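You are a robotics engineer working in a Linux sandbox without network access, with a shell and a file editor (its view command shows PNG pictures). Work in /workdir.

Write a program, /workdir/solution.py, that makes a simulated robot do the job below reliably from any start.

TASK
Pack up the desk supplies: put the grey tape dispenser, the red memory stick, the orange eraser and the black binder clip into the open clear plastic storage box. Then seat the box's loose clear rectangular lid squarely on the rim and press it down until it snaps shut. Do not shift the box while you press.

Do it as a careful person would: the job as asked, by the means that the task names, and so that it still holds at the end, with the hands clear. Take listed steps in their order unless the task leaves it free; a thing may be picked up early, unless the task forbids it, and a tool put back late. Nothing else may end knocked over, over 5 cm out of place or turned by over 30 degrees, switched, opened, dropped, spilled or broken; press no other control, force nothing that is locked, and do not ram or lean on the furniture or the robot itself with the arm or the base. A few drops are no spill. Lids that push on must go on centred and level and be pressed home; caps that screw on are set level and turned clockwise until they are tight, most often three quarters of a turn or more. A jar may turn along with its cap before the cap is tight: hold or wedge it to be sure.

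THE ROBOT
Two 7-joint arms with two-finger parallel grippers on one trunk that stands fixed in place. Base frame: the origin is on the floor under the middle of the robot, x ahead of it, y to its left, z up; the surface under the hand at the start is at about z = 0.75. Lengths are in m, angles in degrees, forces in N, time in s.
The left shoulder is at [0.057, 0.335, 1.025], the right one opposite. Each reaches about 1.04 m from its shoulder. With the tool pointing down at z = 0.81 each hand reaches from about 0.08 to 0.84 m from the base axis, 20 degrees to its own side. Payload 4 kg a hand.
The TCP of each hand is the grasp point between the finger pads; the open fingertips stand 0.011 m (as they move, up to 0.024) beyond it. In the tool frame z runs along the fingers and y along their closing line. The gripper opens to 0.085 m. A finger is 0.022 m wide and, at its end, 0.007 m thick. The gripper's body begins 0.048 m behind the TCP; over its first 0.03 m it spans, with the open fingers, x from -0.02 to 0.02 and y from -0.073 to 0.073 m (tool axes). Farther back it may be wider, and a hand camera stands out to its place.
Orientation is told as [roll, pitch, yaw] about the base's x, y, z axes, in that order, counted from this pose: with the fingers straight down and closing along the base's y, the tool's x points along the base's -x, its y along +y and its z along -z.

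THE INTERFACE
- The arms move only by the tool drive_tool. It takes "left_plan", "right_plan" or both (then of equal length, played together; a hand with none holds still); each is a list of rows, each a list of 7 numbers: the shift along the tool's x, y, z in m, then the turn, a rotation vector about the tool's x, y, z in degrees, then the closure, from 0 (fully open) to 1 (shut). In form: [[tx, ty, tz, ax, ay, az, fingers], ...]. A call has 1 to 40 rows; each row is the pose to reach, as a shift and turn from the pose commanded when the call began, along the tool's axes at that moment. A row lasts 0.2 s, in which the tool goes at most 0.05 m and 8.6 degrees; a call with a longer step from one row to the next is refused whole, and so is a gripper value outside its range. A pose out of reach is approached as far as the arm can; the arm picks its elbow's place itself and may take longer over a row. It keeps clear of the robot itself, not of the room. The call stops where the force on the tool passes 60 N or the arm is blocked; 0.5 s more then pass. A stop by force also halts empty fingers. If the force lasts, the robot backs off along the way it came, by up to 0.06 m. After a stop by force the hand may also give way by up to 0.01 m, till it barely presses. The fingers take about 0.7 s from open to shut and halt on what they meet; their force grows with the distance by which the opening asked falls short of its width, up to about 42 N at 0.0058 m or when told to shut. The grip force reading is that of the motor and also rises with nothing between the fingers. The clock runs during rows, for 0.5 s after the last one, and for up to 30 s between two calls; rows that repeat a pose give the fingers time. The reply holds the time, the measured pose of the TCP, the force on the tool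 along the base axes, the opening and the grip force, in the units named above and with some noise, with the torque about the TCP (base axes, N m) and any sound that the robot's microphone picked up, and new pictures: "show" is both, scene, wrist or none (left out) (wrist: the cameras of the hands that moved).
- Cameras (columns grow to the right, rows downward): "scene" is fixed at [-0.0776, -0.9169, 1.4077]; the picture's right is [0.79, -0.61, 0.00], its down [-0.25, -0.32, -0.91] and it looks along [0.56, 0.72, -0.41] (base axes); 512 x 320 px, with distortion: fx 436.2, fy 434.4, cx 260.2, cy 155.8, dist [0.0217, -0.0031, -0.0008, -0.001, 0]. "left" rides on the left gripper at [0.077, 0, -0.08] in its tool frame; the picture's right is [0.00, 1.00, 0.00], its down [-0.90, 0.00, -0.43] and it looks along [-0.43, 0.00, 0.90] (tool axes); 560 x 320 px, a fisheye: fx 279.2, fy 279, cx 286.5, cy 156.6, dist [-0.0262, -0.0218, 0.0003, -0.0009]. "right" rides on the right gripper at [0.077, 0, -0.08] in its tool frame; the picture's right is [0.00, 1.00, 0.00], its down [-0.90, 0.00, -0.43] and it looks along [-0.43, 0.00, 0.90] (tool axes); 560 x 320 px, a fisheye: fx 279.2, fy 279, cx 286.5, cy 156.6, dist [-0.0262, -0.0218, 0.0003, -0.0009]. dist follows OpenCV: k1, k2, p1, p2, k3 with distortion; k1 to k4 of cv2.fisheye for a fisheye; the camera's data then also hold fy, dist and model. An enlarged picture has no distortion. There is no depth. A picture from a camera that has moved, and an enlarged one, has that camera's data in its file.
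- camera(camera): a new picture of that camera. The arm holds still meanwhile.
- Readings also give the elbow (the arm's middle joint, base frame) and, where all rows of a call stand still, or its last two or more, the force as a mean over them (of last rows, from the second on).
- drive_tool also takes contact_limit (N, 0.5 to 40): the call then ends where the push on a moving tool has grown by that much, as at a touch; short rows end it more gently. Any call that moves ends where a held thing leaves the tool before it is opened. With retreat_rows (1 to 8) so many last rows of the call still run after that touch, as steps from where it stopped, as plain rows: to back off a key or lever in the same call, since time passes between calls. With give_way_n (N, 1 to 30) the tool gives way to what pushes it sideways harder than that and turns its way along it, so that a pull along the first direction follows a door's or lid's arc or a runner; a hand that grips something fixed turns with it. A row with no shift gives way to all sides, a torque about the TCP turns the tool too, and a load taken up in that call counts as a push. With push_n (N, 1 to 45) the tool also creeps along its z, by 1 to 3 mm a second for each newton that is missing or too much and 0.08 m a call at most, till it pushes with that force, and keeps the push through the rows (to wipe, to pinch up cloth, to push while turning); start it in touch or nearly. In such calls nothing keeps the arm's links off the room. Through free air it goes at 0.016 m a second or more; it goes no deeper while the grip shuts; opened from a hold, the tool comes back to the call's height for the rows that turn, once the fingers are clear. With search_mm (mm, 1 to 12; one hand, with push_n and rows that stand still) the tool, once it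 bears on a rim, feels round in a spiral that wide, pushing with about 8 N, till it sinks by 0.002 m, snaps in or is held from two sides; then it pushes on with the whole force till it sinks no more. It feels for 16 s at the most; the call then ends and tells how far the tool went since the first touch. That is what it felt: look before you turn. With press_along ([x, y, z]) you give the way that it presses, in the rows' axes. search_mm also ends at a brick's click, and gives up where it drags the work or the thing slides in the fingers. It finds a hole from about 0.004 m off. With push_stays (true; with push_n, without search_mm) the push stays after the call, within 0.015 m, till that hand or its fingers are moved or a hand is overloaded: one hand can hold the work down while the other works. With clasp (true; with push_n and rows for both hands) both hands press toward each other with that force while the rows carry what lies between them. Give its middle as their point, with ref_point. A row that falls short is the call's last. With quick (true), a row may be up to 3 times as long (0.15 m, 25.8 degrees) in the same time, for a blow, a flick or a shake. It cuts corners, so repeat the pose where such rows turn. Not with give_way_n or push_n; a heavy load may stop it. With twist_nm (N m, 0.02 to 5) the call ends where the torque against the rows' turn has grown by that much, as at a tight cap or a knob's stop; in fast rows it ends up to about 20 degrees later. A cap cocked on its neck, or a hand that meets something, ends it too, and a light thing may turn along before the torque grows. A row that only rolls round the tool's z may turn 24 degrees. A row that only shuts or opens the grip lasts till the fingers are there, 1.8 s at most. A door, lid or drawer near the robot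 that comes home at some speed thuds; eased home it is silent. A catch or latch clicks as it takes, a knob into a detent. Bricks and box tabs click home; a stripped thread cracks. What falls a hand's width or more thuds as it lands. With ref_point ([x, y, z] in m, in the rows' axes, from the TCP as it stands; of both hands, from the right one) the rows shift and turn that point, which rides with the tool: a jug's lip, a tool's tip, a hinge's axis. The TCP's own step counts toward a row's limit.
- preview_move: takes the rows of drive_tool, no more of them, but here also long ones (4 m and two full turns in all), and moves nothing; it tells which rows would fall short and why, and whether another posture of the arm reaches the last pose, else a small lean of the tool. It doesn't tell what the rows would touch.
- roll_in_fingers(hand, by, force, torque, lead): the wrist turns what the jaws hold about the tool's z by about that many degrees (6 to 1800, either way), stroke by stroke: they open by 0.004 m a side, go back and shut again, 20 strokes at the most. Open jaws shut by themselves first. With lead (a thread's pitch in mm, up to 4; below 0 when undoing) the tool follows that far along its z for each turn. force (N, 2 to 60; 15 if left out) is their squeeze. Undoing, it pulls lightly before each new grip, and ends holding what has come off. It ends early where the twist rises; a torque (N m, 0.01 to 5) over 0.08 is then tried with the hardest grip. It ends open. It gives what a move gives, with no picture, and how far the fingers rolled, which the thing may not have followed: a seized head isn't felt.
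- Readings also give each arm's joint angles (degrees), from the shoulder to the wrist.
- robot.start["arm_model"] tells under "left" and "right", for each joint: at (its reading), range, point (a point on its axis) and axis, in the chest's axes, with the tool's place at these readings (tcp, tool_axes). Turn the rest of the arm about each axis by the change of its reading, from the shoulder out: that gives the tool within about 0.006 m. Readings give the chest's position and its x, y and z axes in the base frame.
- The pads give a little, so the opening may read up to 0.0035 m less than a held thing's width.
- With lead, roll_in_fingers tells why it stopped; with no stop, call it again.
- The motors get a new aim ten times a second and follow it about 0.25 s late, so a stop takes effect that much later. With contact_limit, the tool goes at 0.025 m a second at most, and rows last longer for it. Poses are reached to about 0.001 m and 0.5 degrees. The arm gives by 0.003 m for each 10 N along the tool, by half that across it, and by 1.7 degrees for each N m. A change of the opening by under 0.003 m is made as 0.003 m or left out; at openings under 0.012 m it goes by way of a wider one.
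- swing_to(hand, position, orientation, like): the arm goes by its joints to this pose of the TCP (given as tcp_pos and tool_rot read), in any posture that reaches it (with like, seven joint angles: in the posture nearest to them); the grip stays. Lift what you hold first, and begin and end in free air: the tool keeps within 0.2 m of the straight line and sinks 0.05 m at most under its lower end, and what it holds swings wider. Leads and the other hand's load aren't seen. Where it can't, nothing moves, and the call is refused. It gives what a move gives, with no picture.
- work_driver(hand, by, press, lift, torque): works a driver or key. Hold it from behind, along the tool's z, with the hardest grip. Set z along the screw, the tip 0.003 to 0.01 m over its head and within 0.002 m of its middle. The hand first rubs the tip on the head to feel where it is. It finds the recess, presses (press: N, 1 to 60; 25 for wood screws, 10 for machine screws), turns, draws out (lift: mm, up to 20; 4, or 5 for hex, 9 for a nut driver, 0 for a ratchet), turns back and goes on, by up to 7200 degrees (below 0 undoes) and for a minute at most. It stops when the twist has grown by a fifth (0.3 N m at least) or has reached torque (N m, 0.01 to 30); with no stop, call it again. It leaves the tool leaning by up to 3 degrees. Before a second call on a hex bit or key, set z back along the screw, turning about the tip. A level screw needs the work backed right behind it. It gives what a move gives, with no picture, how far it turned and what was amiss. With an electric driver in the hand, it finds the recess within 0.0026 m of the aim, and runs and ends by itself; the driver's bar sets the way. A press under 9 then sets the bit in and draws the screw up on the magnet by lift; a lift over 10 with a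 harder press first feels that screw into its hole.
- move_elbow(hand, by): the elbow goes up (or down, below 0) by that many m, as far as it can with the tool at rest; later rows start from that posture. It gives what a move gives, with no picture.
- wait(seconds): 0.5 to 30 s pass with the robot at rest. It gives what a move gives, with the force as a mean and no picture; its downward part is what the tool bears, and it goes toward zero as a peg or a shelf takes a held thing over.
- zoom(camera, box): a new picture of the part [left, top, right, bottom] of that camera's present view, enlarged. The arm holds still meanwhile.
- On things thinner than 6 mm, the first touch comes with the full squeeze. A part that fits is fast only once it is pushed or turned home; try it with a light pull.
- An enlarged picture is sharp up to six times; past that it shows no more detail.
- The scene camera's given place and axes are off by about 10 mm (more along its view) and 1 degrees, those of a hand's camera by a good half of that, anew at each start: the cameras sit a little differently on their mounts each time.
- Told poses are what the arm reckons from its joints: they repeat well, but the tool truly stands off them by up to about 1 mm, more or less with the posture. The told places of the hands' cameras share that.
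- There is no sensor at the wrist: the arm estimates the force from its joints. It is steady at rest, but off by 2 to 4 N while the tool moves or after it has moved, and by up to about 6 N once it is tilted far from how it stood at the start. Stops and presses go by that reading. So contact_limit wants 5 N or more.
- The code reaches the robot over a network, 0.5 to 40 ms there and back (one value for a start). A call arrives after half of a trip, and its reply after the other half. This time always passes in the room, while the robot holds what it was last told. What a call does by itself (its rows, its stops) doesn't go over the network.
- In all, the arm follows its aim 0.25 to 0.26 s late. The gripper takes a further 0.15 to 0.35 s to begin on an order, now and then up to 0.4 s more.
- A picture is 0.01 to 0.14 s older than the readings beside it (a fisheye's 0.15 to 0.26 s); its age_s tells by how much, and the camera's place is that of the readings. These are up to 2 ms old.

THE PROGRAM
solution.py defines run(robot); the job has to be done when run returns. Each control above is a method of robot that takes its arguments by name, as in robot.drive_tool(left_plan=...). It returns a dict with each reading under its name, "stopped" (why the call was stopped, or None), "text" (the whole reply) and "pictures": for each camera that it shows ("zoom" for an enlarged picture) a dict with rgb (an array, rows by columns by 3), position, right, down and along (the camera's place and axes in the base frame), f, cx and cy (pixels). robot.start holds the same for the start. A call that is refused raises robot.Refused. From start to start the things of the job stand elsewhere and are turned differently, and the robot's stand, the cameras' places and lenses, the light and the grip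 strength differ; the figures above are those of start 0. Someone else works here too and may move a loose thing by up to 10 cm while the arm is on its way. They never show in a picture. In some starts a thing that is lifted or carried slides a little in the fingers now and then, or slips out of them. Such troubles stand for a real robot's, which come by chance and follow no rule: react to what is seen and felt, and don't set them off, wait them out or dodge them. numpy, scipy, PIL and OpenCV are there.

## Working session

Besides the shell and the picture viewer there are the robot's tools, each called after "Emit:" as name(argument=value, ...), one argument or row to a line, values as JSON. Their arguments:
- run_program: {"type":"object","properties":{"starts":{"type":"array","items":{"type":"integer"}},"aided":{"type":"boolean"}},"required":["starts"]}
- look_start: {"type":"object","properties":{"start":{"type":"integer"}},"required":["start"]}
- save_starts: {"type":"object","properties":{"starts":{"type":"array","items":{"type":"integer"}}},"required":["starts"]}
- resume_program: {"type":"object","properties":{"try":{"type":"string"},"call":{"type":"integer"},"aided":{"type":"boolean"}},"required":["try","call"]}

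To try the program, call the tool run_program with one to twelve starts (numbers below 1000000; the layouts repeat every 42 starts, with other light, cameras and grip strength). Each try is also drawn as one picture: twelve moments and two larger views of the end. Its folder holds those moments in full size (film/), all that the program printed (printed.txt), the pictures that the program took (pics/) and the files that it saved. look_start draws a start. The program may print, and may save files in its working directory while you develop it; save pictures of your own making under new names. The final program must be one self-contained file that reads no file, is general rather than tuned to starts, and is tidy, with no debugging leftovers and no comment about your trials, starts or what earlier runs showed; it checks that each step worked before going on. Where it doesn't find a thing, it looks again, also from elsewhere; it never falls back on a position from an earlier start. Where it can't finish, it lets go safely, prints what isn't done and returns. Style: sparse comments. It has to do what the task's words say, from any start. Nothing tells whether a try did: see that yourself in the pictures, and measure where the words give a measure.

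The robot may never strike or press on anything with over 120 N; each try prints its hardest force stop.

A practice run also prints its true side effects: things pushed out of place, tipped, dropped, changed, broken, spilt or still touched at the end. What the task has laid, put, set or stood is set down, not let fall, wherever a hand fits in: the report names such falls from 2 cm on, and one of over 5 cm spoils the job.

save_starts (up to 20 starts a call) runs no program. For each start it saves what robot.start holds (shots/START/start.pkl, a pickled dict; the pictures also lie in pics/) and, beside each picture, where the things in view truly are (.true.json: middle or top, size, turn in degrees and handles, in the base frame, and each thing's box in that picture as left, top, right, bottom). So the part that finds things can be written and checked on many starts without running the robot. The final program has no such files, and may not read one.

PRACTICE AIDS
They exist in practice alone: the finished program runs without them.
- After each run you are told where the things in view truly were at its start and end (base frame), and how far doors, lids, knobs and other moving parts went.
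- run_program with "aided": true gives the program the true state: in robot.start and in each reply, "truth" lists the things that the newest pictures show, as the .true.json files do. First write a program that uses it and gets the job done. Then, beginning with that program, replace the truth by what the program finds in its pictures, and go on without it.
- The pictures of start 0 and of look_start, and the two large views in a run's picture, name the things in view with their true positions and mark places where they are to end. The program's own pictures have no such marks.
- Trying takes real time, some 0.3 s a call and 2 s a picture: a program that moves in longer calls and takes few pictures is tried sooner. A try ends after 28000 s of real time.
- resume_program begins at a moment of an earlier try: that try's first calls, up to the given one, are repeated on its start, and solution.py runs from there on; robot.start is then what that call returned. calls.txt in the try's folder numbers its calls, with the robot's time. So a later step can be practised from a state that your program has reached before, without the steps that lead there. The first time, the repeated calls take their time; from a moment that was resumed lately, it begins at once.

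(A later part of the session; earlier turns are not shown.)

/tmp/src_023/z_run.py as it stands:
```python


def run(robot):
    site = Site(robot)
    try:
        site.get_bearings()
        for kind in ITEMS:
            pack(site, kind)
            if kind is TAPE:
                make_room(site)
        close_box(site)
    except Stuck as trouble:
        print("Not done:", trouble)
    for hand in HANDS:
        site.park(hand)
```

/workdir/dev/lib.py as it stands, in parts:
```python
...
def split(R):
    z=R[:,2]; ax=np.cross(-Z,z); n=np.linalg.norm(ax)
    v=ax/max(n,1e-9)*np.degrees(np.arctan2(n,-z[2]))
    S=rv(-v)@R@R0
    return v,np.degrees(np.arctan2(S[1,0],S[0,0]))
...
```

```bash
cd /workdir; cat > dev/seat.py <<'E'
# where the lid truly was just above the seat, relative to the true box, and what was believed
import sys,re,glob,pickle,numpy as np
np.set_printoptions(suppress=True,precision=1,linewidth=200)
for f in sorted(sum((glob.glob(f'/workdir/runs/{r}*/log.txt') for r in sys.argv[1:]),[])):
    L=open(f).read().split('\n')
    i=[k for k,l in enumerate(L) if 'lid plan' in l and '0.8460' in l]
    if not i: continue
    i=i[0]
    g=lambda l:np.array([float(x) for x in re.search(r'err (\S+),(\S+),(\S+)>',l).groups()])
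    box=g([l for l in L[:i] if 'outline right <storag' in l][-1]); lid=g([l for l in L[:i] if re.search('outline (left|right) <lid',l)][-1])
    cl=[l for l in L[i:] if ' clasp ' in l][:5]
    first=[l for l in L[i:] if 'pressed 5' in l][0]
    rise=float(re.search(r'pressed 5 \[(.*?)\]',first)[1].split()[2])*1000
    st=re.search(r'\(\((\d) (\d+)\).*?\(([\d.]+)\).*?\(([\d.]+)\)',L[i]).groups()
    ax=(float(re.search(r'\] (\S+) 0.8460',L[i])[1])+90*int(st[0]))%180; a=np.radians(ax); R=np.array([[np.cos(a),np.sin(a),0],[np.sin(a),-np.cos(a),0],[0,0,1]])
    print(f.split('/')[3].ljust(12),st,f'{ax:3.0f}','box',R@box,'lid',R@lid,'take',R@g(cl[0]),'above',R@g(cl[3]),'net',R@(box-g(cl[3])),f'rise {rise:.1f}')
E
python dev/seat.py 035 036 037 038
```

```text
035_start10  ('1', '180', '33.0', '27.0')  88 box [0.  0.4 0.3] lid [ 0.2 -0.4  0.3] take [ 1.2 -0.4  0.3] above [1.  0.4 0.3] net [-1.  0.  0.] rise 0.5
035_start11  ('1', '180', '27.0', '27.0') 105 box [ 0.4 -0.5  0. ] lid [-0.3 -0.6 -0.3] take [ 0.7 -0.3 -0.3] above [0.2 0.5 0. ] net [ 0.3 -1.   0. ] rise 0.2
035_start2   ('0', '0', '42.0', '42.0')  54 box [-1.8 -0.6  0.6] lid [-0.7  0.5 -0.3] take [-2.1  0.3 -0.3] above [-1.2  0.2 -0.4] net [-0.6 -0.8  1. ] rise 3.1
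035_start4   ('1', '180', '30.0', '39.0') 132 box [ 0.2  0.1 -0.3] lid [-1.1  1.1  0. ] take [1.  0.2 1. ] above [1.  2.1 0.7] net [-0.8 -2.1 -1. ] rise 0.4
035_start5   ('0', '180', '9.0', '33.0') 148 box [ 0.5 -0.5  0.4] lid [ 0.8 -1.3 -0.1] take [ 0.8 -1.3 -0.1] above [ 0.8 -1.9  1.4] net [-0.3  1.4 -1. ] rise -1.1
035_start6   ('1', '0', '27.0', '0.0')  54 box [0.9 1.4 0.4] lid [ 0.1 -0.2 -0.4] take [-1.5  1.  -0.4] above [-1.9  0.9 -1.6] net [2.8 0.5 2. ] rise 5.8
035_start7   ('1', '0', '24.0', '0.0')  67 box [1.5 0.5 0.2] lid [2.  0.7 0.4] take [-1.5 -0.   0.4] above [-1.5 -1.5  0.2] net [3. 2. 0.] rise 5.2
035_start9   ('1', '180', '39.0', '30.0') 115 box [-1.1  1.2  0.5] lid [-0.1 -1.7 -0.3] take [ 0.3 -2.6  0.7] above [ 0.2 -1.6  1.5] net [-1.2  2.7 -1. ] rise 5.4
036_start12  ('1', '180', '33.0', '24.0') 118 box [1.  0.4 0.6] lid [ 0.5  0.1 -0.4] take [0.5 0.1 0.6] above [ 1.5 -0.5  0.6] net [-0.5  0.9  0. ] rise -0.1
036_start13  ('0', '0', '15.0', '30.0')  94 box [-1.7  1.4 -0.3] lid [1.1 0.3 0.2] take [ 0.1  0.2 -0.8] above [ 0.4 -0.5  0.7] net [-2.1  1.9 -1. ] rise 2.4
036_start14  ('1', '180', '24.0', '30.0')  88 box [ 0.7 -1.   0.2] lid [ 1.8 -0.8 -0.3] take [ 1.8 -0.8  0.7] above [-0.3  0.   0.2] net [ 1. -1.  0.] rise -0.2
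036_start15  ('0', '0', '42.0', '24.0')  67 box [-0.5  0.6  0.2] lid [-1.2  1.7 -0.1] take [-2.5  1.2 -1.1] above [-1.4  1.  -0.8] net [ 0.9 -0.4  1. ] rise 0.7
036_start16  ('0', '0', '18.0', '21.0')  87 box [-0.4  0.2 -0.4] lid [ 1.1  2.  -0.4] take [-1.   0.2 -0.4] above [-1.4  0.3 -0.4] net [ 1.  -0.1  0. ] rise -0.6
036_start17  ('1', '0', '0.0', '24.0')  81 box [-0.5  0.7 -0.4] lid [-0.5 -0.  -0.2] take [ 0.3 -1.2 -0.2] above [ 1.2 -1.6 -0.4] net [-1.6  2.3  0. ] rise 5.0
036_start18  ('1', '0', '24.0', '3.0')  65 box [-1.4  0.1  0. ] lid [0.1 0.4 0.3] take [-1.7  1.3  0.3] above [-1.4  0.1  0. ] net [0. 0. 0.] rise -0.0Traceback (most recent call last):
  File "/workdir/dev/seat.py", line 12, in <module>
    first=[l for l in L[i:] if 'pressed 5' in l][0]
          ~~~~~~~~~~~~~~~~~~~~~~~~~~~~~~~~~~~~~~^^^
IndexError: list index out of range
```

```bash
cd /workdir; python - <<'E'
import re,glob
for f in sorted(glob.glob('runs/03[5-8]*/log.txt')):
    out={}
    for l in open(f):
        for h,j in re.findall(r'\(([lr]) \[[^\]]*\] \[[^\]]*\] \[([^\]]*)\]\)',l):
            j=[float(x) for x in j.split()]
            if j[1]<0 or abs(j[0])>70 or abs(j[2])>90: out.setdefault(h,(l.split()[0],j))
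    if out: print(f,out)
E
sed -i 's/first=\[l for l in L\[i:\] if .pressed 5. in l\]\[0\]/first=([l for l in L[i:] if "pressed 5" in l]+[None])[0]\n    if not first: continue/' dev/seat.py; python dev/seat.py 036 037 038 | tail -23; grep -m3 SAYS runs/038_start46/log.txt | cut -c1-330
```

```text
runs/035_start10/log.txt {'r': ('#282', [-148.0, -59.0, -135.0, 62.0, -58.0, 44.0, 35.0])}
runs/035_start4/log.txt {'r': ('#165', [-162.0, -63.0, -142.0, 55.0, -76.0, 55.0, -15.0])}
runs/035_start9/log.txt {'r': ('#199', [-149.0, -60.0, -138.0, 58.0, -54.0, 45.0, 31.0])}
runs/036_start13/log.txt {'r': ('#153', [-143.0, -60.0, -134.0, 53.0, -48.0, 61.0, 25.0])}
runs/038_start46/log.txt {'r': ('#169', [-146.0, -55.0, -145.0, 62.0, -45.0, 44.0, 28.0])}
runs/038_start48/log.txt {'r': ('#189', [-142.0, -59.0, -136.0, 56.0, -48.0, 56.0, 26.0])}
036_start20  ('1', '180', '27.0', '33.0')  92 box [-0.   0.1  0.1] lid [1.1 0.4 0. ] take [1.1 0.4 0. ] above [-0.   0.1  0.1] net [0. 0. 0.] rise 0.0
037_start19  ('1', '0', '42.0', '3.0')  39 box [0.6 1.  0.2] lid [ 0.8 -0.5  0.1] take [-1.2  0.4  0.1] above [-1.6  0.5 -0.8] net [2.2 0.5 1. ] rise 0.1
037_start21  ('1', '180', '24.0', '21.0')  87 box [ 0.3 -2.5  0.2] lid [-1.5  0.2 -0.1] take [-0.6 -1.9 -0.1] above [ 0.3 -1.5  1.2] net [-0. -1. -1.] rise 3.4
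037_start22  ('1', '180', '24.0', '30.0')  96 box [-0.7  0.2  0.5] lid [ 0.5  0.6 -0.2] take [ 0.7 -0.4  0.8] above [-0.6 -0.8  0.5] net [-0.1  1.   0. ] rise 0.0
037_start23  ('0', '0', '24.0', '42.0')  69 box [ 0.4  0.4 -0.1] lid [1.1 0.  0.1] take [-0.2 -0.6  0.1] above [-0.9 -0.2 -0.1] net [1.3 0.6 0. ] rise -0.1
037_start24  ('1', '180', '24.0', '27.0')  82 box [ 1.2 -0.5  0.1] lid [ 0.3 -0.5 -0.5] take [0.5 0.5 0.5] above [-0.9 -1.2  0.1] net [2.1 0.7 0. ] rise 0.2
037_start25  ('1', '0', '21.0', '42.0')  68 box [-0.2  0.3  0.3] lid [1.4 0.1 0.1] take [ 0.1 -0.5  0.1] above [-1.1  0.7  0.3] net [ 0.9 -0.4  0. ] rise 2.9
037_start26  ('0', '0', '15.0', '30.0')  93 box [-0.9  1.2  0.8] lid [0.  1.5 0.3] take [ 0.1  0.5 -0.7] above [ 0.2  0.2 -0.2] net [-1.   0.9  1. ] rise 4.6
037_start27  ('0', '0', '18.0', '27.0') 102 box [-1.2  0.2 -0.2] lid [-0.5 -0.1  0.2] take [-0.3 -1.1 -0.8] above [ 0.2 -1.6 -0.2] net [-1.4  1.8  0. ] rise -0.2
037_start28  ('1', '180', '30.0', '24.0') 112 box [ 0.2 -1.1 -0.4] lid [-0.4  0.1 -0.6] take [ 0.9 -0.5  0.4] above [ 0.2 -1.1  0.6] net [ 0.  0. -1.] rise -0.6
037_start29  ('1', '180', '33.0', '27.0')  94 box [-0.8 -0.3  0.4] lid [-0.6  2.  -0.1] take [ 0.6  0.  -0.1] above [-0.9  1.7  0.4] net [ 0.2 -2.   0. ] rise 2.3
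038_start42  ('0', '0', '21.0', '30.0')  75 box [-0.7  1.4 -0.5] lid [1.6 2.  0. ] take [0.3 1.3 0. ] above [-1.   0.5 -0.5] net [0.3 1.  0. ] rise 1.3
038_start43  ('1', '180', '24.0', '27.0')  95 box [0.1 0.6 0. ] lid [ 0.2 -1.   0.1] take [ 0.2 -1.   0.1] above [ 0.3 -1.4  0. ] net [-0.2  2.   0. ] rise 3.1
038_start44  ('0', '0', '42.0', '42.0')  53 box [-0.1 -0.7 -0.2] lid [-0.3 -1.3 -0.2] take [-1.9 -0.  -0.2] above [-0.9 -0.1 -0.2] net [ 0.8 -0.6  0. ] rise 0.1
038_start45  ('0', '0', '15.0', '24.0') 103 box [-1.2  0.6  0.2] lid [-1.   0.1  0.3] take [ 0.2 -0.7 -0.7] above [ 0.3 -1.1  0.2] net [-1.4  1.7  0. ] rise 3.3
038_start46  ('0', '0', '42.0', '36.0')  41 box [-1.2  1.1 -0.3] lid [ 0.3 -2.1 -0.5] take [-1.1 -2.  -0.5] above [-0.8 -2.5 -1.3] net [-0.4  3.6  1. ] rise 7.4
038_start47  ('0', '180', '12.0', '42.0') 149 box [-0.3  1.8 -0.3] lid [0.4 2.4 0. ] take [0.4 2.4 0. ] above [ 0.7  3.5 -0.3] net [-1.  -1.7  0. ] rise 2.5
038_start48  ('1', '0', '27.0', '0.0')  54 box [-1.4  1.4  0.2] lid [ 0.4 -1.2 -0.4] take [-1.2  0.  -0.4] above [-1.6 -2.2 -0.8] net [0.1 3.6 1. ] rise 2.4
038_start49  ('1', '180', '24.0', '18.0')  67 box [-0.2 -0.7 -0.2] lid [ 0.7 -0.4  0.7] take [ 0.3 -1.3  0.7] above [-0.6 -1.6 -0.2] net [0.4 0.9 0. ] rise -0.3
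038_start50  ('0', '0', '27.0', '33.0')  87 box [-0.9  0.1  0.6] lid [-0.8  0.5  0. ] take [3.1 0.  0. ] above [-1.1 -1.1  0.5] net [0.2 1.2 0.1] rise 3.5
038_start51  ('1', '180', '39.0', '27.0') 114 box [ 0.9 -0.4  0.3] lid [-0.9 -0.1  0.1] take [-0.4 -1.   0.1] above [ 0.  -0.8  1.3] net [ 0.9  0.4 -1. ] rise -0.1
038_start52  ('1', '180', '36.0', '30.0')  88 box [-0.7  0.3  0. ] lid [ 1.8  0.  -0.4] take [0.8 0.1 0.6] above [0.3 0.3 1. ] net [-1.  0. -1.] rise -0.4
038_start53  ('1', '180', '27.0', '27.0') 106 box [ 0.5 -0.8  0.5] lid [0.2 1.3 0.2] take [1.4 0.6 0.2] above [0.3 0.2 0.5] net [ 0.3 -1.   0. ] rise -0.7
#35 t72    SAYS drive_tool stopped in row 6 (right hand): the held thing left the tool; the commanded pose is now the measured one (r [0.673 -0.374 0.878] [1.4 1.2 0.2] [-1 43 -1 77 10 51 -40])
#169 t384    SAYS drive_tool stopped in row 8 (right hand): the force on the tool changed by as much as was asked; the commanded pose now lies on the row's line, as far along as the tool got (r [0.779 -0.0529 0.89] [0.1 0 0.9] [-146 -55 -145 62 -45 44 28])
#172 t390    SAYS drive_tool stopped in row 7 (right hand): the force on the tool changed by as much as was asked; the commanded pose now lies on the row's line, as far along as the tool got (r [0.836 -0.0038 0.89] [1.8 -0.1 2] [-149 -66 -141 36 -43 55 15])
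```

```bash
cd /workdir; wc -l src/*; cat src/i_close.py
```

```text
  100 src/a_geom.py
   85 src/b_motion.py
  109 src/c_things.py
  327 src/d_vision.py
  225 src/e_plan.py
  114 src/f_lid.py
  220 src/g_site.py
  175 src/h_pack.py
  205 src/i_close.py
   19 src/z_run.py
 1579 total


# ---------------------------------------------------------------- closing

CLASP_GAP, CLASP_SQUEEZE = 0.012, 0.0045
LONGEST_SLIDE = 0.14


def touch_poses(hand, spots, width):
    """Tool places and axes that put the fingertips on these spots, leaning as reach demands."""
    arm = bearing(spots[0] - SHOULDER[hand]) + 0 * LEANS
    axes = attitude(arm, LEANS, arm)
    places = np.array(spots)[:, None] - axes @ (-PAD_HALF_WIDTH, 0, fingertip(width))
    raised = places + UP * max(TRAVEL_FLOOR - spots[0][2], 0.03)
    margin = reach_margin(hand, np.vstack([places, raised]), axes, STRETCH).min(0)
    best = (np.minimum(margin, 0.015) - 0.0002 * abs(LEANS - 12)).argmax()
    return places[:, best], raised[:, best], axes[best]


def slide_lid(site, target):
    """Draws the lid over the desk under the open fingertips."""
    arms, lid = site.arms, site.lid
    hand, shift = nearer_hand(lid.xy), target.centre - lid.centre
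    shift /= np.ceil(np.linalg.norm(shift) / LONGEST_SLIDE)
    start = point(lid.xy, lid.top)
    (start, _), (above, _), axes = touch_poses(hand, [start, start + shift], FULL_OPENING)
    site.make_way(hand)
    arms.closure[hand] = 0.0
    if not site.travel(hand, above, axes) or has_moved(site.snap(hand), lid):
        return
    arms.move(hand, start + 0.012 * UP, axes, step=0.02, contact_limit=GUARD)
    arms.move(hand, start - 0.005 * UP, step=0.002, contact_limit=6)
    touch = arms.pose(hand)[0]
    note('touch', touch - start, arms.force(hand))
    if abs(touch[2] - start[2]) < 0.004:
        arms.move(hand, touch - 0.002 * UP, step=0.002)
        arms.move(hand, touch - 0.002 * UP + shift, step=0.015)
        site.lid = lid.at(lid.xy + (arms.pose(hand)[0] - touch)[:2], lid.yaw)
    arms.move(hand, point(arms.pose(hand)[0], above[2]))


class Clasp:
    """The lid between the sides of both hands' shut fingers; it is too wide for one gripper."""

    def __init__(self, site, style, leans):
        self.site, self.arms, self.style, self.leans = site, site.arms, style, leans
        self.trail = [site.lid]

    @property
    def lid(self):
        return self.trail[-1]

    def poses(self, lid, gap=-CLASP_SQUEEZE):
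        return {hand: clasp_poses(hand, lid, self.style, self.leans[hand], gap) for hand in HANDS}

    @staticmethod
    def raised(lid):
        return lid.at(lid.xy, lid.yaw, CARRIED_FOOT)

    def holds(self):
        span = np.linalg.norm(self.arms.pose("left")[0] - self.arms.pose("right")[0])
        (left, _), (right, _) = self.poses(self.lid).values()
        note('clasp', span - np.linalg.norm(left - right), self.arms.force('left'), self.arms.force('right'), self.lid)
        return span - np.linalg.norm(left - right) > 0.7 * CLASP_SQUEEZE

    def take(self):
        site, arms, lid = self.site, self.arms, self.lid
        site.make_way("left")
        for hand, pose in self.poses(self.raised(lid), CLASP_GAP).items():
            arms.closure[hand] = 1.0
            if not site.travel(hand, *pose):
                return False
        if lid.foot == DESK and has_moved(site.snap("left"), lid):
            return False
        if arms.move_both(self.poses(lid, CLASP_GAP), step=0.01, rest=1, contact_limit=GUARD):
            arms.move_both(self.poses(lid), step=0.003, rest=1)
            if self.holds():
                return True
        self.let_go()
        return False

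    def carry(self, target, step=0.02, **options):
        start = self.lid
        twist = clasp_axis(target, self.style) - clasp_axis(start, self.style)
        shift = target.centre - start.centre
        rows = int(1.5 * max(np.linalg.norm(shift) / step, abs(twist) / 3)) + 2
        eased = (1 - np.cos(np.linspace(0, np.pi, rows + 1)[1:])) / 2
        way = [start.at(start.xy + t * shift[:2], start.yaw + t * twist, start.foot + t * shift[2]) for t in eased]
        return self.follow(way, **options)

    def follow(self, way, **options):
        poses = [self.poses(lid) for lid in way]
        arrived = self.arms.play({hand: [pose[hand] for pose in poses] for hand in HANDS}, **options)
        gaps = [sum(np.linalg.norm(self.arms.pose(hand)[0] - pose[hand][0]) for hand in HANDS) for pose in poses]
        self.trail += way if arrived else way[:np.argmin(gaps)]
        return self.holds() and arrived

    def bring(self, target):
        return (self.carry(self.raised(self.lid)) and self.carry(self.raised(target))
                and self.carry(target.at(target.xy, target.yaw, target.foot + 0.012), 0.012, contact_limit=1.5 * GUARD)
                and self.carry(target.at(target.xy, target.yaw, target.foot - 0.001), 0.003))

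    def go_back(self):
        self.arms.move_both(self.poses(self.lid), step=0.01)
        self.follow(self.trail[::-1])

    def let_go(self):
        self.arms.move_both(self.poses(self.lid, CLASP_GAP), step=0.004)
        self.arms.move_both(self.poses(self.raised(self.lid), CLASP_GAP), step=0.02)


def move_lid(site, target, style, leans):
    """Carries the lid to the target; if the arms don't get there, it goes back to where it lay."""
    clasp, start = Clasp(site, style, leans), site.lid
    if not clasp.take():
        site.failed += clasp.poses(start).values()
        return
    if not clasp.bring(target) and clasp.holds() and np.linalg.norm(clasp.lid.centre - target.centre) > 0.015:
        site.failed += clasp.poses(target).values()
        clasp.go_back()
    clasp.let_go()
    site.lid = clasp.lid.at(clasp.lid.xy, clasp.lid.yaw, SEATED_FOOT if site.in_box(clasp.lid) else DESK)


class Presser:
    """The right hand's shut fingertips on the lid as it lies on the box."""

    HAND, FEEL, GIVE_PER_NEWTON, NO_LID = "right", 5.0, 0.001, -0.005

    def __init__(self, site):
        self.arms = site.arms
        self.sides = heading(site.box.yaw + np.arange(0.0, 360, 90))
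        middle = point(site.box.xy, SEATED_FOOT + LID.size[2])
        spots = [middle, *(middle + self.sides * np.array([[0.075], [0.05], [0.075], [0.05]]))]
        (self.middle, *self.edges), (self.above, *_), self.axes = touch_poses(self.HAND, spots, 0.0)

    def press(self, spot, force=FEEL, drag=None):
        """Pushes straight down, draws the lid along if asked, and tells how far above its seat it stands there."""
        arms, hand = self.arms, self.HAND
        arms.move(hand, spot + 0.014 * UP, self.axes, step=0.02, contact_limit=GUARD)
        arms.move(hand, spot - (0.002 + self.GIVE_PER_NEWTON * force) * UP, step=0.002, contact_limit=force)
        touch = arms.pose(hand)[0]
        note('pressed', force, touch - spot, arms.force(hand), arms.snapped)
        if drag is not None:
            arms.move(hand, touch - 0.009 * UP, step=0.003)
            arms.move(hand, touch - 0.009 * UP + drag, step=0.001, rest=1)
            note('slid', arms.pose(hand)[0] - touch, arms.force(hand))
        arms.move(hand, point(arms.aim[hand][0], spot[2] + 0.016), step=0.01)
        return touch[2] - spot[2]

    def square_up(self):
        """A side that stands high rides on the rim, and drops when the lid is drawn that way. True once it lies level."""
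        for _ in range(4):
            rises = np.array([self.press(edge) for edge in self.edges])
            way = (rises - np.roll(rises, 2) > 0.0016) @ self.sides
            note('square up', rises * 1000, way)
            if rises.min() < self.NO_LID:
                break
            if self.arms.snapped or not way.any():
                return rises.mean() < 0.003
            self.press(self.middle - 0.025 * way, drag=0.006 * way)
        return False

    def push_home(self):
        return any(self.press(self.middle, force) < 0.003 and self.arms.snapped for force in (20, 38))


def press_lid(site):
    """Squares the lid on the rim and presses it home; True once it has snapped shut."""
    arms, presser = site.arms, Presser(site)
    site.make_way(presser.HAND)
    arms.closure[presser.HAND] = 1.0
    if not site.travel(presser.HAND, presser.above, presser.axes):
        return False
    rise = presser.press(presser.middle)
    if rise < presser.NO_LID:
        site.lid.foot = DESK
    shut = presser.NO_LID <= rise < 0.001 and presser.push_home()
    level = not shut and presser.NO_LID <= rise < 0.012 and presser.square_up()
    shut = shut or (level and presser.push_home())
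    arms.move(presser.HAND, presser.above, presser.axes, step=0.02)
    if level and not shut:
        site.locate_lid()
        if apart(site.lid, site.box) < 0.004:
            raise Stuck("the lid is pressed flat on the box, but no snap was heard")
    return shut


def close_box(site):
    site.arms.snapped = False
    for _ in range(14):
        if site.lid.foot == DESK:
            site.locate_box()
        site.locate_lid()
        step = plan_lid(site.lid, site.box, site.clutter, site.front_edge, site.failed)
        if step is None:
            raise Stuck("the lid can't be brought onto the box")
        target, clasp = step
        if clasp is None:
            slide_lid(site, target)
        else:
            move_lid(site, target, *clasp)
        if site.lid.foot > DESK and press_lid(site):
            return
    raise Stuck("the lid did not snap shut")
```

```bash
cd /workdir; cat src/b_motion.py src/g_site.py src/z_run.py
```

```text
# ---------------------------------------------------------------- arms

def between(hand, start, end, step=0.045, spin=8.0, rows=None):
    """Evenly spaced poses up to `end`; the turn never goes round behind the wrist."""
    (tilt0, facing0), (tilt1, facing1) = tilt_and_facing(hand, *start), tilt_and_facing(hand, *end)
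    sweep = np.hypot(np.linalg.norm(tilt1 - tilt0), facing1 - facing0) * 1.1
    rows = rows or int(max(np.linalg.norm(end[0] - start[0]) / step, sweep / spin)) + 1
    t = np.arange(1, rows + 1)[:, None] / rows
    axes = turn(tilt0 + (tilt1 - tilt0) * t) @ attitude(facing0 + (facing1 - facing0) * t[:, 0])
    return list(zip(start[0] + (end[0] - start[0]) * t, axes))


class Arms:
    """Cartesian moves in the base frame on top of the robot's relative rows."""

    def __init__(self, robot):
        self.robot = robot
        self.reply = robot.start
        self.closure = {hand: 0.0 for hand in HANDS}
        self.aim = {hand: self.pose(hand) for hand in HANDS}
        self.snapped = self.lost = False

    def pose(self, hand):
        return np.array(self.reply[hand + "_tcp_pos"]), from_rpy(self.reply[hand + "_tool_rot"])

    def width(self, hand):
        return self.reply[hand + "_width"]

    def force(self, hand):
        return np.array(self.reply[hand + "_ft_force"])

    def holds(self, hand):
        return not self.lost and self.width(hand) > (1 - self.closure[hand]) * FULL_OPENING + 0.002

    def rows(self, hand, poses):
        start, start_axes = self.aim[hand]
        return [[*map(float, start_axes.T @ (place - start)),
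                 *map(float, Rotation.from_matrix(start_axes.T @ axes).as_rotvec(degrees=True)),
                 float(self.closure[hand])] for place, axes in poses]

    def order(self, control, **arguments):
        """Calls a control; False if the robot refused, stopped or fell short."""
        try:
            self.reply = control(**arguments)
        except self.robot.Refused as refusal:
            print("Refused:", refusal)
            return False
        self.snapped |= "snap" in self.reply["text"]
        self.lost |= "left the tool" in self.reply["text"]
        return not self.reply["stopped"] and "out of reach" not in self.reply["text"]

    def play(self, paths, rest=0, **options):
        """Plays the hands' paths together; False if they didn't get to the end."""
        paths = {hand: poses + poses[-1:] * rest for hand, poses in paths.items()}
        count = len(next(iter(paths.values())))
        size = 40 if count <= 40 else 30
        for first in range(0, count, size):
            parts = {hand: poses[first:first + size] for hand, poses in paths.items()}
            plans = {hand + "_plan": self.rows(hand, poses) for hand, poses in parts.items()}
            halted = not self.order(self.robot.drive_tool, **plans, **options)
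            for hand, poses in parts.items():
                self.aim[hand] = self.pose(hand) if halted else poses[-1]
            if halted:
                return False
        return True

    def move(self, hand, place, axes=None, step=0.045, **options):
        end = place, self.aim[hand][1] if axes is None else axes
        return self.play({hand: between(hand, self.aim[hand], end, step)}, **options)

    def move_both(self, poses, step=0.045, **options):
        rows = max(len(between(hand, self.aim[hand], pose, step)) for hand, pose in poses.items())
        return self.play({hand: between(hand, self.aim[hand], pose, rows=rows) for hand, pose in poses.items()}, **options)

    def set_fingers(self, hand, width):
        self.closure[hand] = 1 - width / FULL_OPENING
        self.play({hand: [self.aim[hand]]}, rest=1)

    def swing(self, hand, place, axes):
        arrived = self.order(self.robot.swing_to, hand=hand, position=[float(v) for v in place],
                             orientation=[float(v) for v in to_rpy(axes)], like=list(READY_JOINTS))
        self.aim[hand] = self.pose(hand)
        return arrived


# ---------------------------------------------------------------- getting about and finding things

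SURVEY = {"left": ((0.56, 0.25), (0.76, 0.25)), "right": ((0.56, -0.25), (0.76, -0.15))}
SURVEY_SHIFTS = ((0.0, 0.0), (0.03, 0.1), (-0.03, -0.1))
SURVEY_HEIGHT = 0.46
ITEMS = (TAPE, STICK, ERASER, CLIP)
EMPTY = np.zeros((0, 3))


class Stuck(Exception):
    """The job can't be taken further."""


def nearer_hand(xy):
    return "left" if xy[1] > 0.02 else "right"


def apart(one, other):
    """How far an outline point moves between two poses of a thing."""
    return np.linalg.norm(one.xy - other.xy) + np.radians(abs(wrap(one.yaw - other.yaw, 180))) * one.size[0] / 2


def sightings(views, kind):
    found = [sighting for view in views for sighting in find_item(view, kind, view.camera()[0], (0.3, 0.42), 0.002)]
    distinct = []
    for item, _ in sorted(found, key=lambda sighting: sighting[1]):
        if all(np.linalg.norm(item.xy - other.xy) > 0.06 for other in distinct):
            distinct.append(item)
    return distinct


def has_moved(view, thing):
    """Whether the view shows enough of where the box or lid should be, and it isn't there."""
    points, normals = (part @ turn_z(thing.yaw).T for part in thing.outline(0.007))
    points += point(thing.xy, thing.top)
    far_side = ((view.camera()[0] - points) * normals).sum(1) < -0.005
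    seen = np.isfinite(view.sample(points[:, None] + np.linspace(-0.012, 0.012, 5)[:, None] * normals[:, None])).all((1, 2))
    in_view = (seen & (far_side | (thing.name == LID.name))).mean()
    found, quality = fit_outline([view], thing)
    note('moved?', found, in_view, quality, apart(found, thing))
    return in_view > 0.3 and (quality < 0.4 * in_view or apart(found, thing) > 0.008)


def best_outline(views, shape, centre, half):
    fits = [fit_outline([view], search_outline(view, shape, centre, half)) for view in views]
    return max(fits, key=lambda fit: fit[1])


class Site:
    """The robot at the desk, and what it knows of the things there."""

    def __init__(self, robot):
        self.robot, self.arms = robot, Arms(robot)
        self.mounts = {hand: np.zeros(6) for hand in HANDS}
        self.load = {hand: EMPTY for hand in HANDS}
        self.items, self.clutter, self.failed = {}, [], []
        self.box = self.lid = self.front_edge = None

    def bulk(self, hand):
        return np.vstack([hand_points(self.arms.width(hand))[::3], self.load[hand]])

    def travel(self, hand, place, axes, may_unwind=True):
        """Goes through the free air; an empty hand that gets stuck tries once more from its resting posture."""
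        arms = self.arms
        arrived = arms.play({hand: route(hand, arms.aim[hand], (place, axes), self.bulk(hand), self.clutter)}, rest=2)
        arms.aim[hand] = arms.pose(hand)
        if arrived or not may_unwind or len(self.load[hand]):
            return arrived
        arms.move(hand, arms.aim[hand][0] + 0.07 * UP)
        return self.unwind(hand) and self.travel(hand, place, axes, False)

    def unwind(self, hand):
        return self.arms.swing(hand, *self.viewpoint(hand, RESTING_SPOT[hand], SURVEY_HEIGHT))

    def viewpoint(self, hand, target, distance, facing=0.0):
        return viewpoint(hand, target, distance, facing, self.bulk(hand), self.clutter)

    def park(self, hand):
        place, axes = self.viewpoint(hand, RESTING_SPOT[hand], SURVEY_HEIGHT)
        if np.linalg.norm(self.arms.aim[hand][0] - place) > 0.02:
            self.travel(hand, place, axes)

    def make_way(self, hand):
        self.park(HANDS[hand == "left"])

    def snap(self, hand):
        place, axes = self.arms.pose(hand)
        hidden = [part @ axes.T + place for part in hand_parts(self.arms.width(hand)) + [self.load[hand]]]
        return View(self.robot.camera(camera=hand)["pictures"][hand], self.mounts[hand], hidden)

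    def look(self, hand, target, distance, facing=0.0):
        self.make_way(hand)
        self.arms.closure[hand] = 0.0
        self.travel(hand, *self.viewpoint(hand, target, distance, facing))
        return self.snap(hand)

    def survey(self, hand, shift):
        return [self.look(hand, point(np.add(spot, shift), DESK), SURVEY_HEIGHT) for spot in SURVEY[hand]]

    def calibrate(self, hand, thing, survey):
        """Finds how the hand's camera sits on its mount by looking at one outline from several sides."""
        views = [self.look(hand, point(thing.xy, thing.top), distance, facing)
                 for distance, facing in ((0.29, -60), (0.35, 0), (0.29, 60), (0.23, 0))]
        thing, _ = fit_outline(views + survey, thing, calibrate=True)
        thing, quality = fit_outline(views, thing)
        note('calibrated', hand, thing, quality, views[0].mount * (1000, 1000, 1000, 1, 1, 1))
        if quality < 0.5:
            return None
        self.mounts[hand] = views[0].mount
        survey[:] = [View(view.picture, view.mount, view.hidden) for view in survey]
        return thing

    def get_bearings(self):
        for hand in HANDS:
            self.unwind(hand)
        for shift in SURVEY_SHIFTS:
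            left = self.survey("left", shift)
            self.lid = self.calibrate("left", best_outline(left, LID, (0.72, 0.25), (0.27, 0.3))[0], left)
            if self.lid:
                break
        else:
            raise Stuck("the lid was not found")
        self.front_edge = find_front_edge(left[0])
        for shift in SURVEY_SHIFTS:
            right = self.survey("right", shift)
            self.clutter = find_tall_clutter(right[1], self.front_edge)
            without_lid = [view.without(self.lid) for view in right]
            self.box = self.calibrate("right", best_outline(without_lid, BOX, (0.72, -0.1), (0.27, 0.3))[0], right)
            if self.box:
                break
        else:
            raise Stuck("the box was not found")
        for kind in ITEMS:
            found = sightings(left + right, kind)
            note('survey', len(found), *found[:1])
            if found:
                self.items[kind.name] = found[0]
        self.clutter = find_tall_clutter(right[1], self.front_edge)
        self.clutter.append(find_low_clutter(left[1], self.front_edge, self.lid, [self.lid, self.box, *self.items.values()]))
        note('front edge', self.front_edge, site=self)

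    def leads(self, kind, afield):
        """Places where the item may be; looks further afield as they run out."""
        last = self.items.get(kind.name)
        if last:
            yield last
            for facing in (40, -40):
                yield from sightings([self.look(nearer_hand(last.xy), last.centre, 0.4, facing)], kind)[:2]
        for shift, hand in product(SURVEY_SHIFTS if afield else (), HANDS):
            yield from sightings(self.survey(hand, shift), kind)[:3]

    def locate_item(self, kind, afield):
        """The item as seen from close above, or None."""
        for item in self.leads(kind, afield):
            for facing, aside in (0, 0.0), (40, 0.0), (-40, 0.05):
                aimed = point(item.xy, item.top)
                view = self.look(nearer_hand(aimed), aimed - (aside, 0, 0), 0.25, facing)
                found = find_item(view, kind, aimed, 0.14, 0.001)
                note('close look', kind.name, *(found[0] if found else ()))
                if not found:
                    break
                item, badness = found[0]
                if badness < 0.5 and (np.linalg.norm(item.xy - aimed[:2]) < 0.03 or facing):
                    if self.in_box(item):
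                        self.follow_box(view)
                    item.foot = BOX_FLOOR if self.in_box(item) else self.lid.top if self.lid.outside(item.centre) < 0 else DESK
                    self.items[kind.name] = item
                    return item
        return None

    def locate_outline(self, hand, thing):
        """The box or lid as seen from above, near where it was last, or None."""
        for distance, facing in (0.27, 0), (0.42, 50), (0.42, -50):
            view = self.look(hand, point(thing.xy, thing.top), distance, facing)
            found, quality = fit_outline([view], thing)
            if quality < 0.55 or apart(found, thing) > 0.012:
                found, _ = best_outline([view], thing, thing.xy, 0.6 * distance)
                found, quality = fit_outline([self.look(hand, point(found.xy, found.top), 0.27)], found)
            note('outline', hand, found, quality)
            if quality > 0.5:
                return found
        return None

    def locate_lid(self):
        """Looks where the lid was left, then over the desk and on the box."""
        last = self.lid
        on_desk = [last.at(xy, last.yaw, DESK) for xy in (*SURVEY["left"], *SURVEY["right"])]
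        for guess in last, *on_desk, last.at(self.box.xy, self.box.yaw, SEATED_FOOT):
            found = self.locate_outline(nearer_hand(guess.xy), guess)
            if found and (found.foot > DESK) == self.in_box(found):
                self.lid = found
                return
        raise Stuck("the lid was not found again")

    def in_box(self, item):
        return self.box.outside(item.centre) < 0

    def locate_box(self):
        box = self.locate_outline("right", self.box)
        if box is None:
            raise Stuck("the box was not found again")
        self.shift_box(box)

    def follow_box(self, view):
        box, quality = fit_outline([view], self.box)
        note('follow box', box, quality)
        if quality > 0.45:
            self.shift_box(box)
        else:
            self.locate_box()

    def shift_box(self, new):
        old = self.box
        twist = wrap(new.yaw - old.yaw, 180)
        for name, item in self.items.items():
            if self.in_box(item):
                self.items[name] = item.at(new.centre + turn_z(twist) @ (item.centre - old.centre), item.yaw + twist)
        self.box = new.at(new.xy, old.yaw + twist)


def run(robot):
    site = Site(robot)
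    undone = [f"pack the {kind.name}" for kind in ITEMS] + ["close the box"]
    try:
        site.get_bearings()
        for kind in ITEMS * 2:
            if f"pack the {kind.name}" in undone and pack(site, kind):
                undone.remove(f"pack the {kind.name}")
                if kind is TAPE:
                    make_room(site)
        close_box(site)
        undone.pop()
    except Stuck as trouble:
        print("Stopped:", trouble)
    for hand in HANDS:
        site.park(hand)
    print("Not done: " + ", ".join(undone) if undone else "The box is packed and shut.")
```

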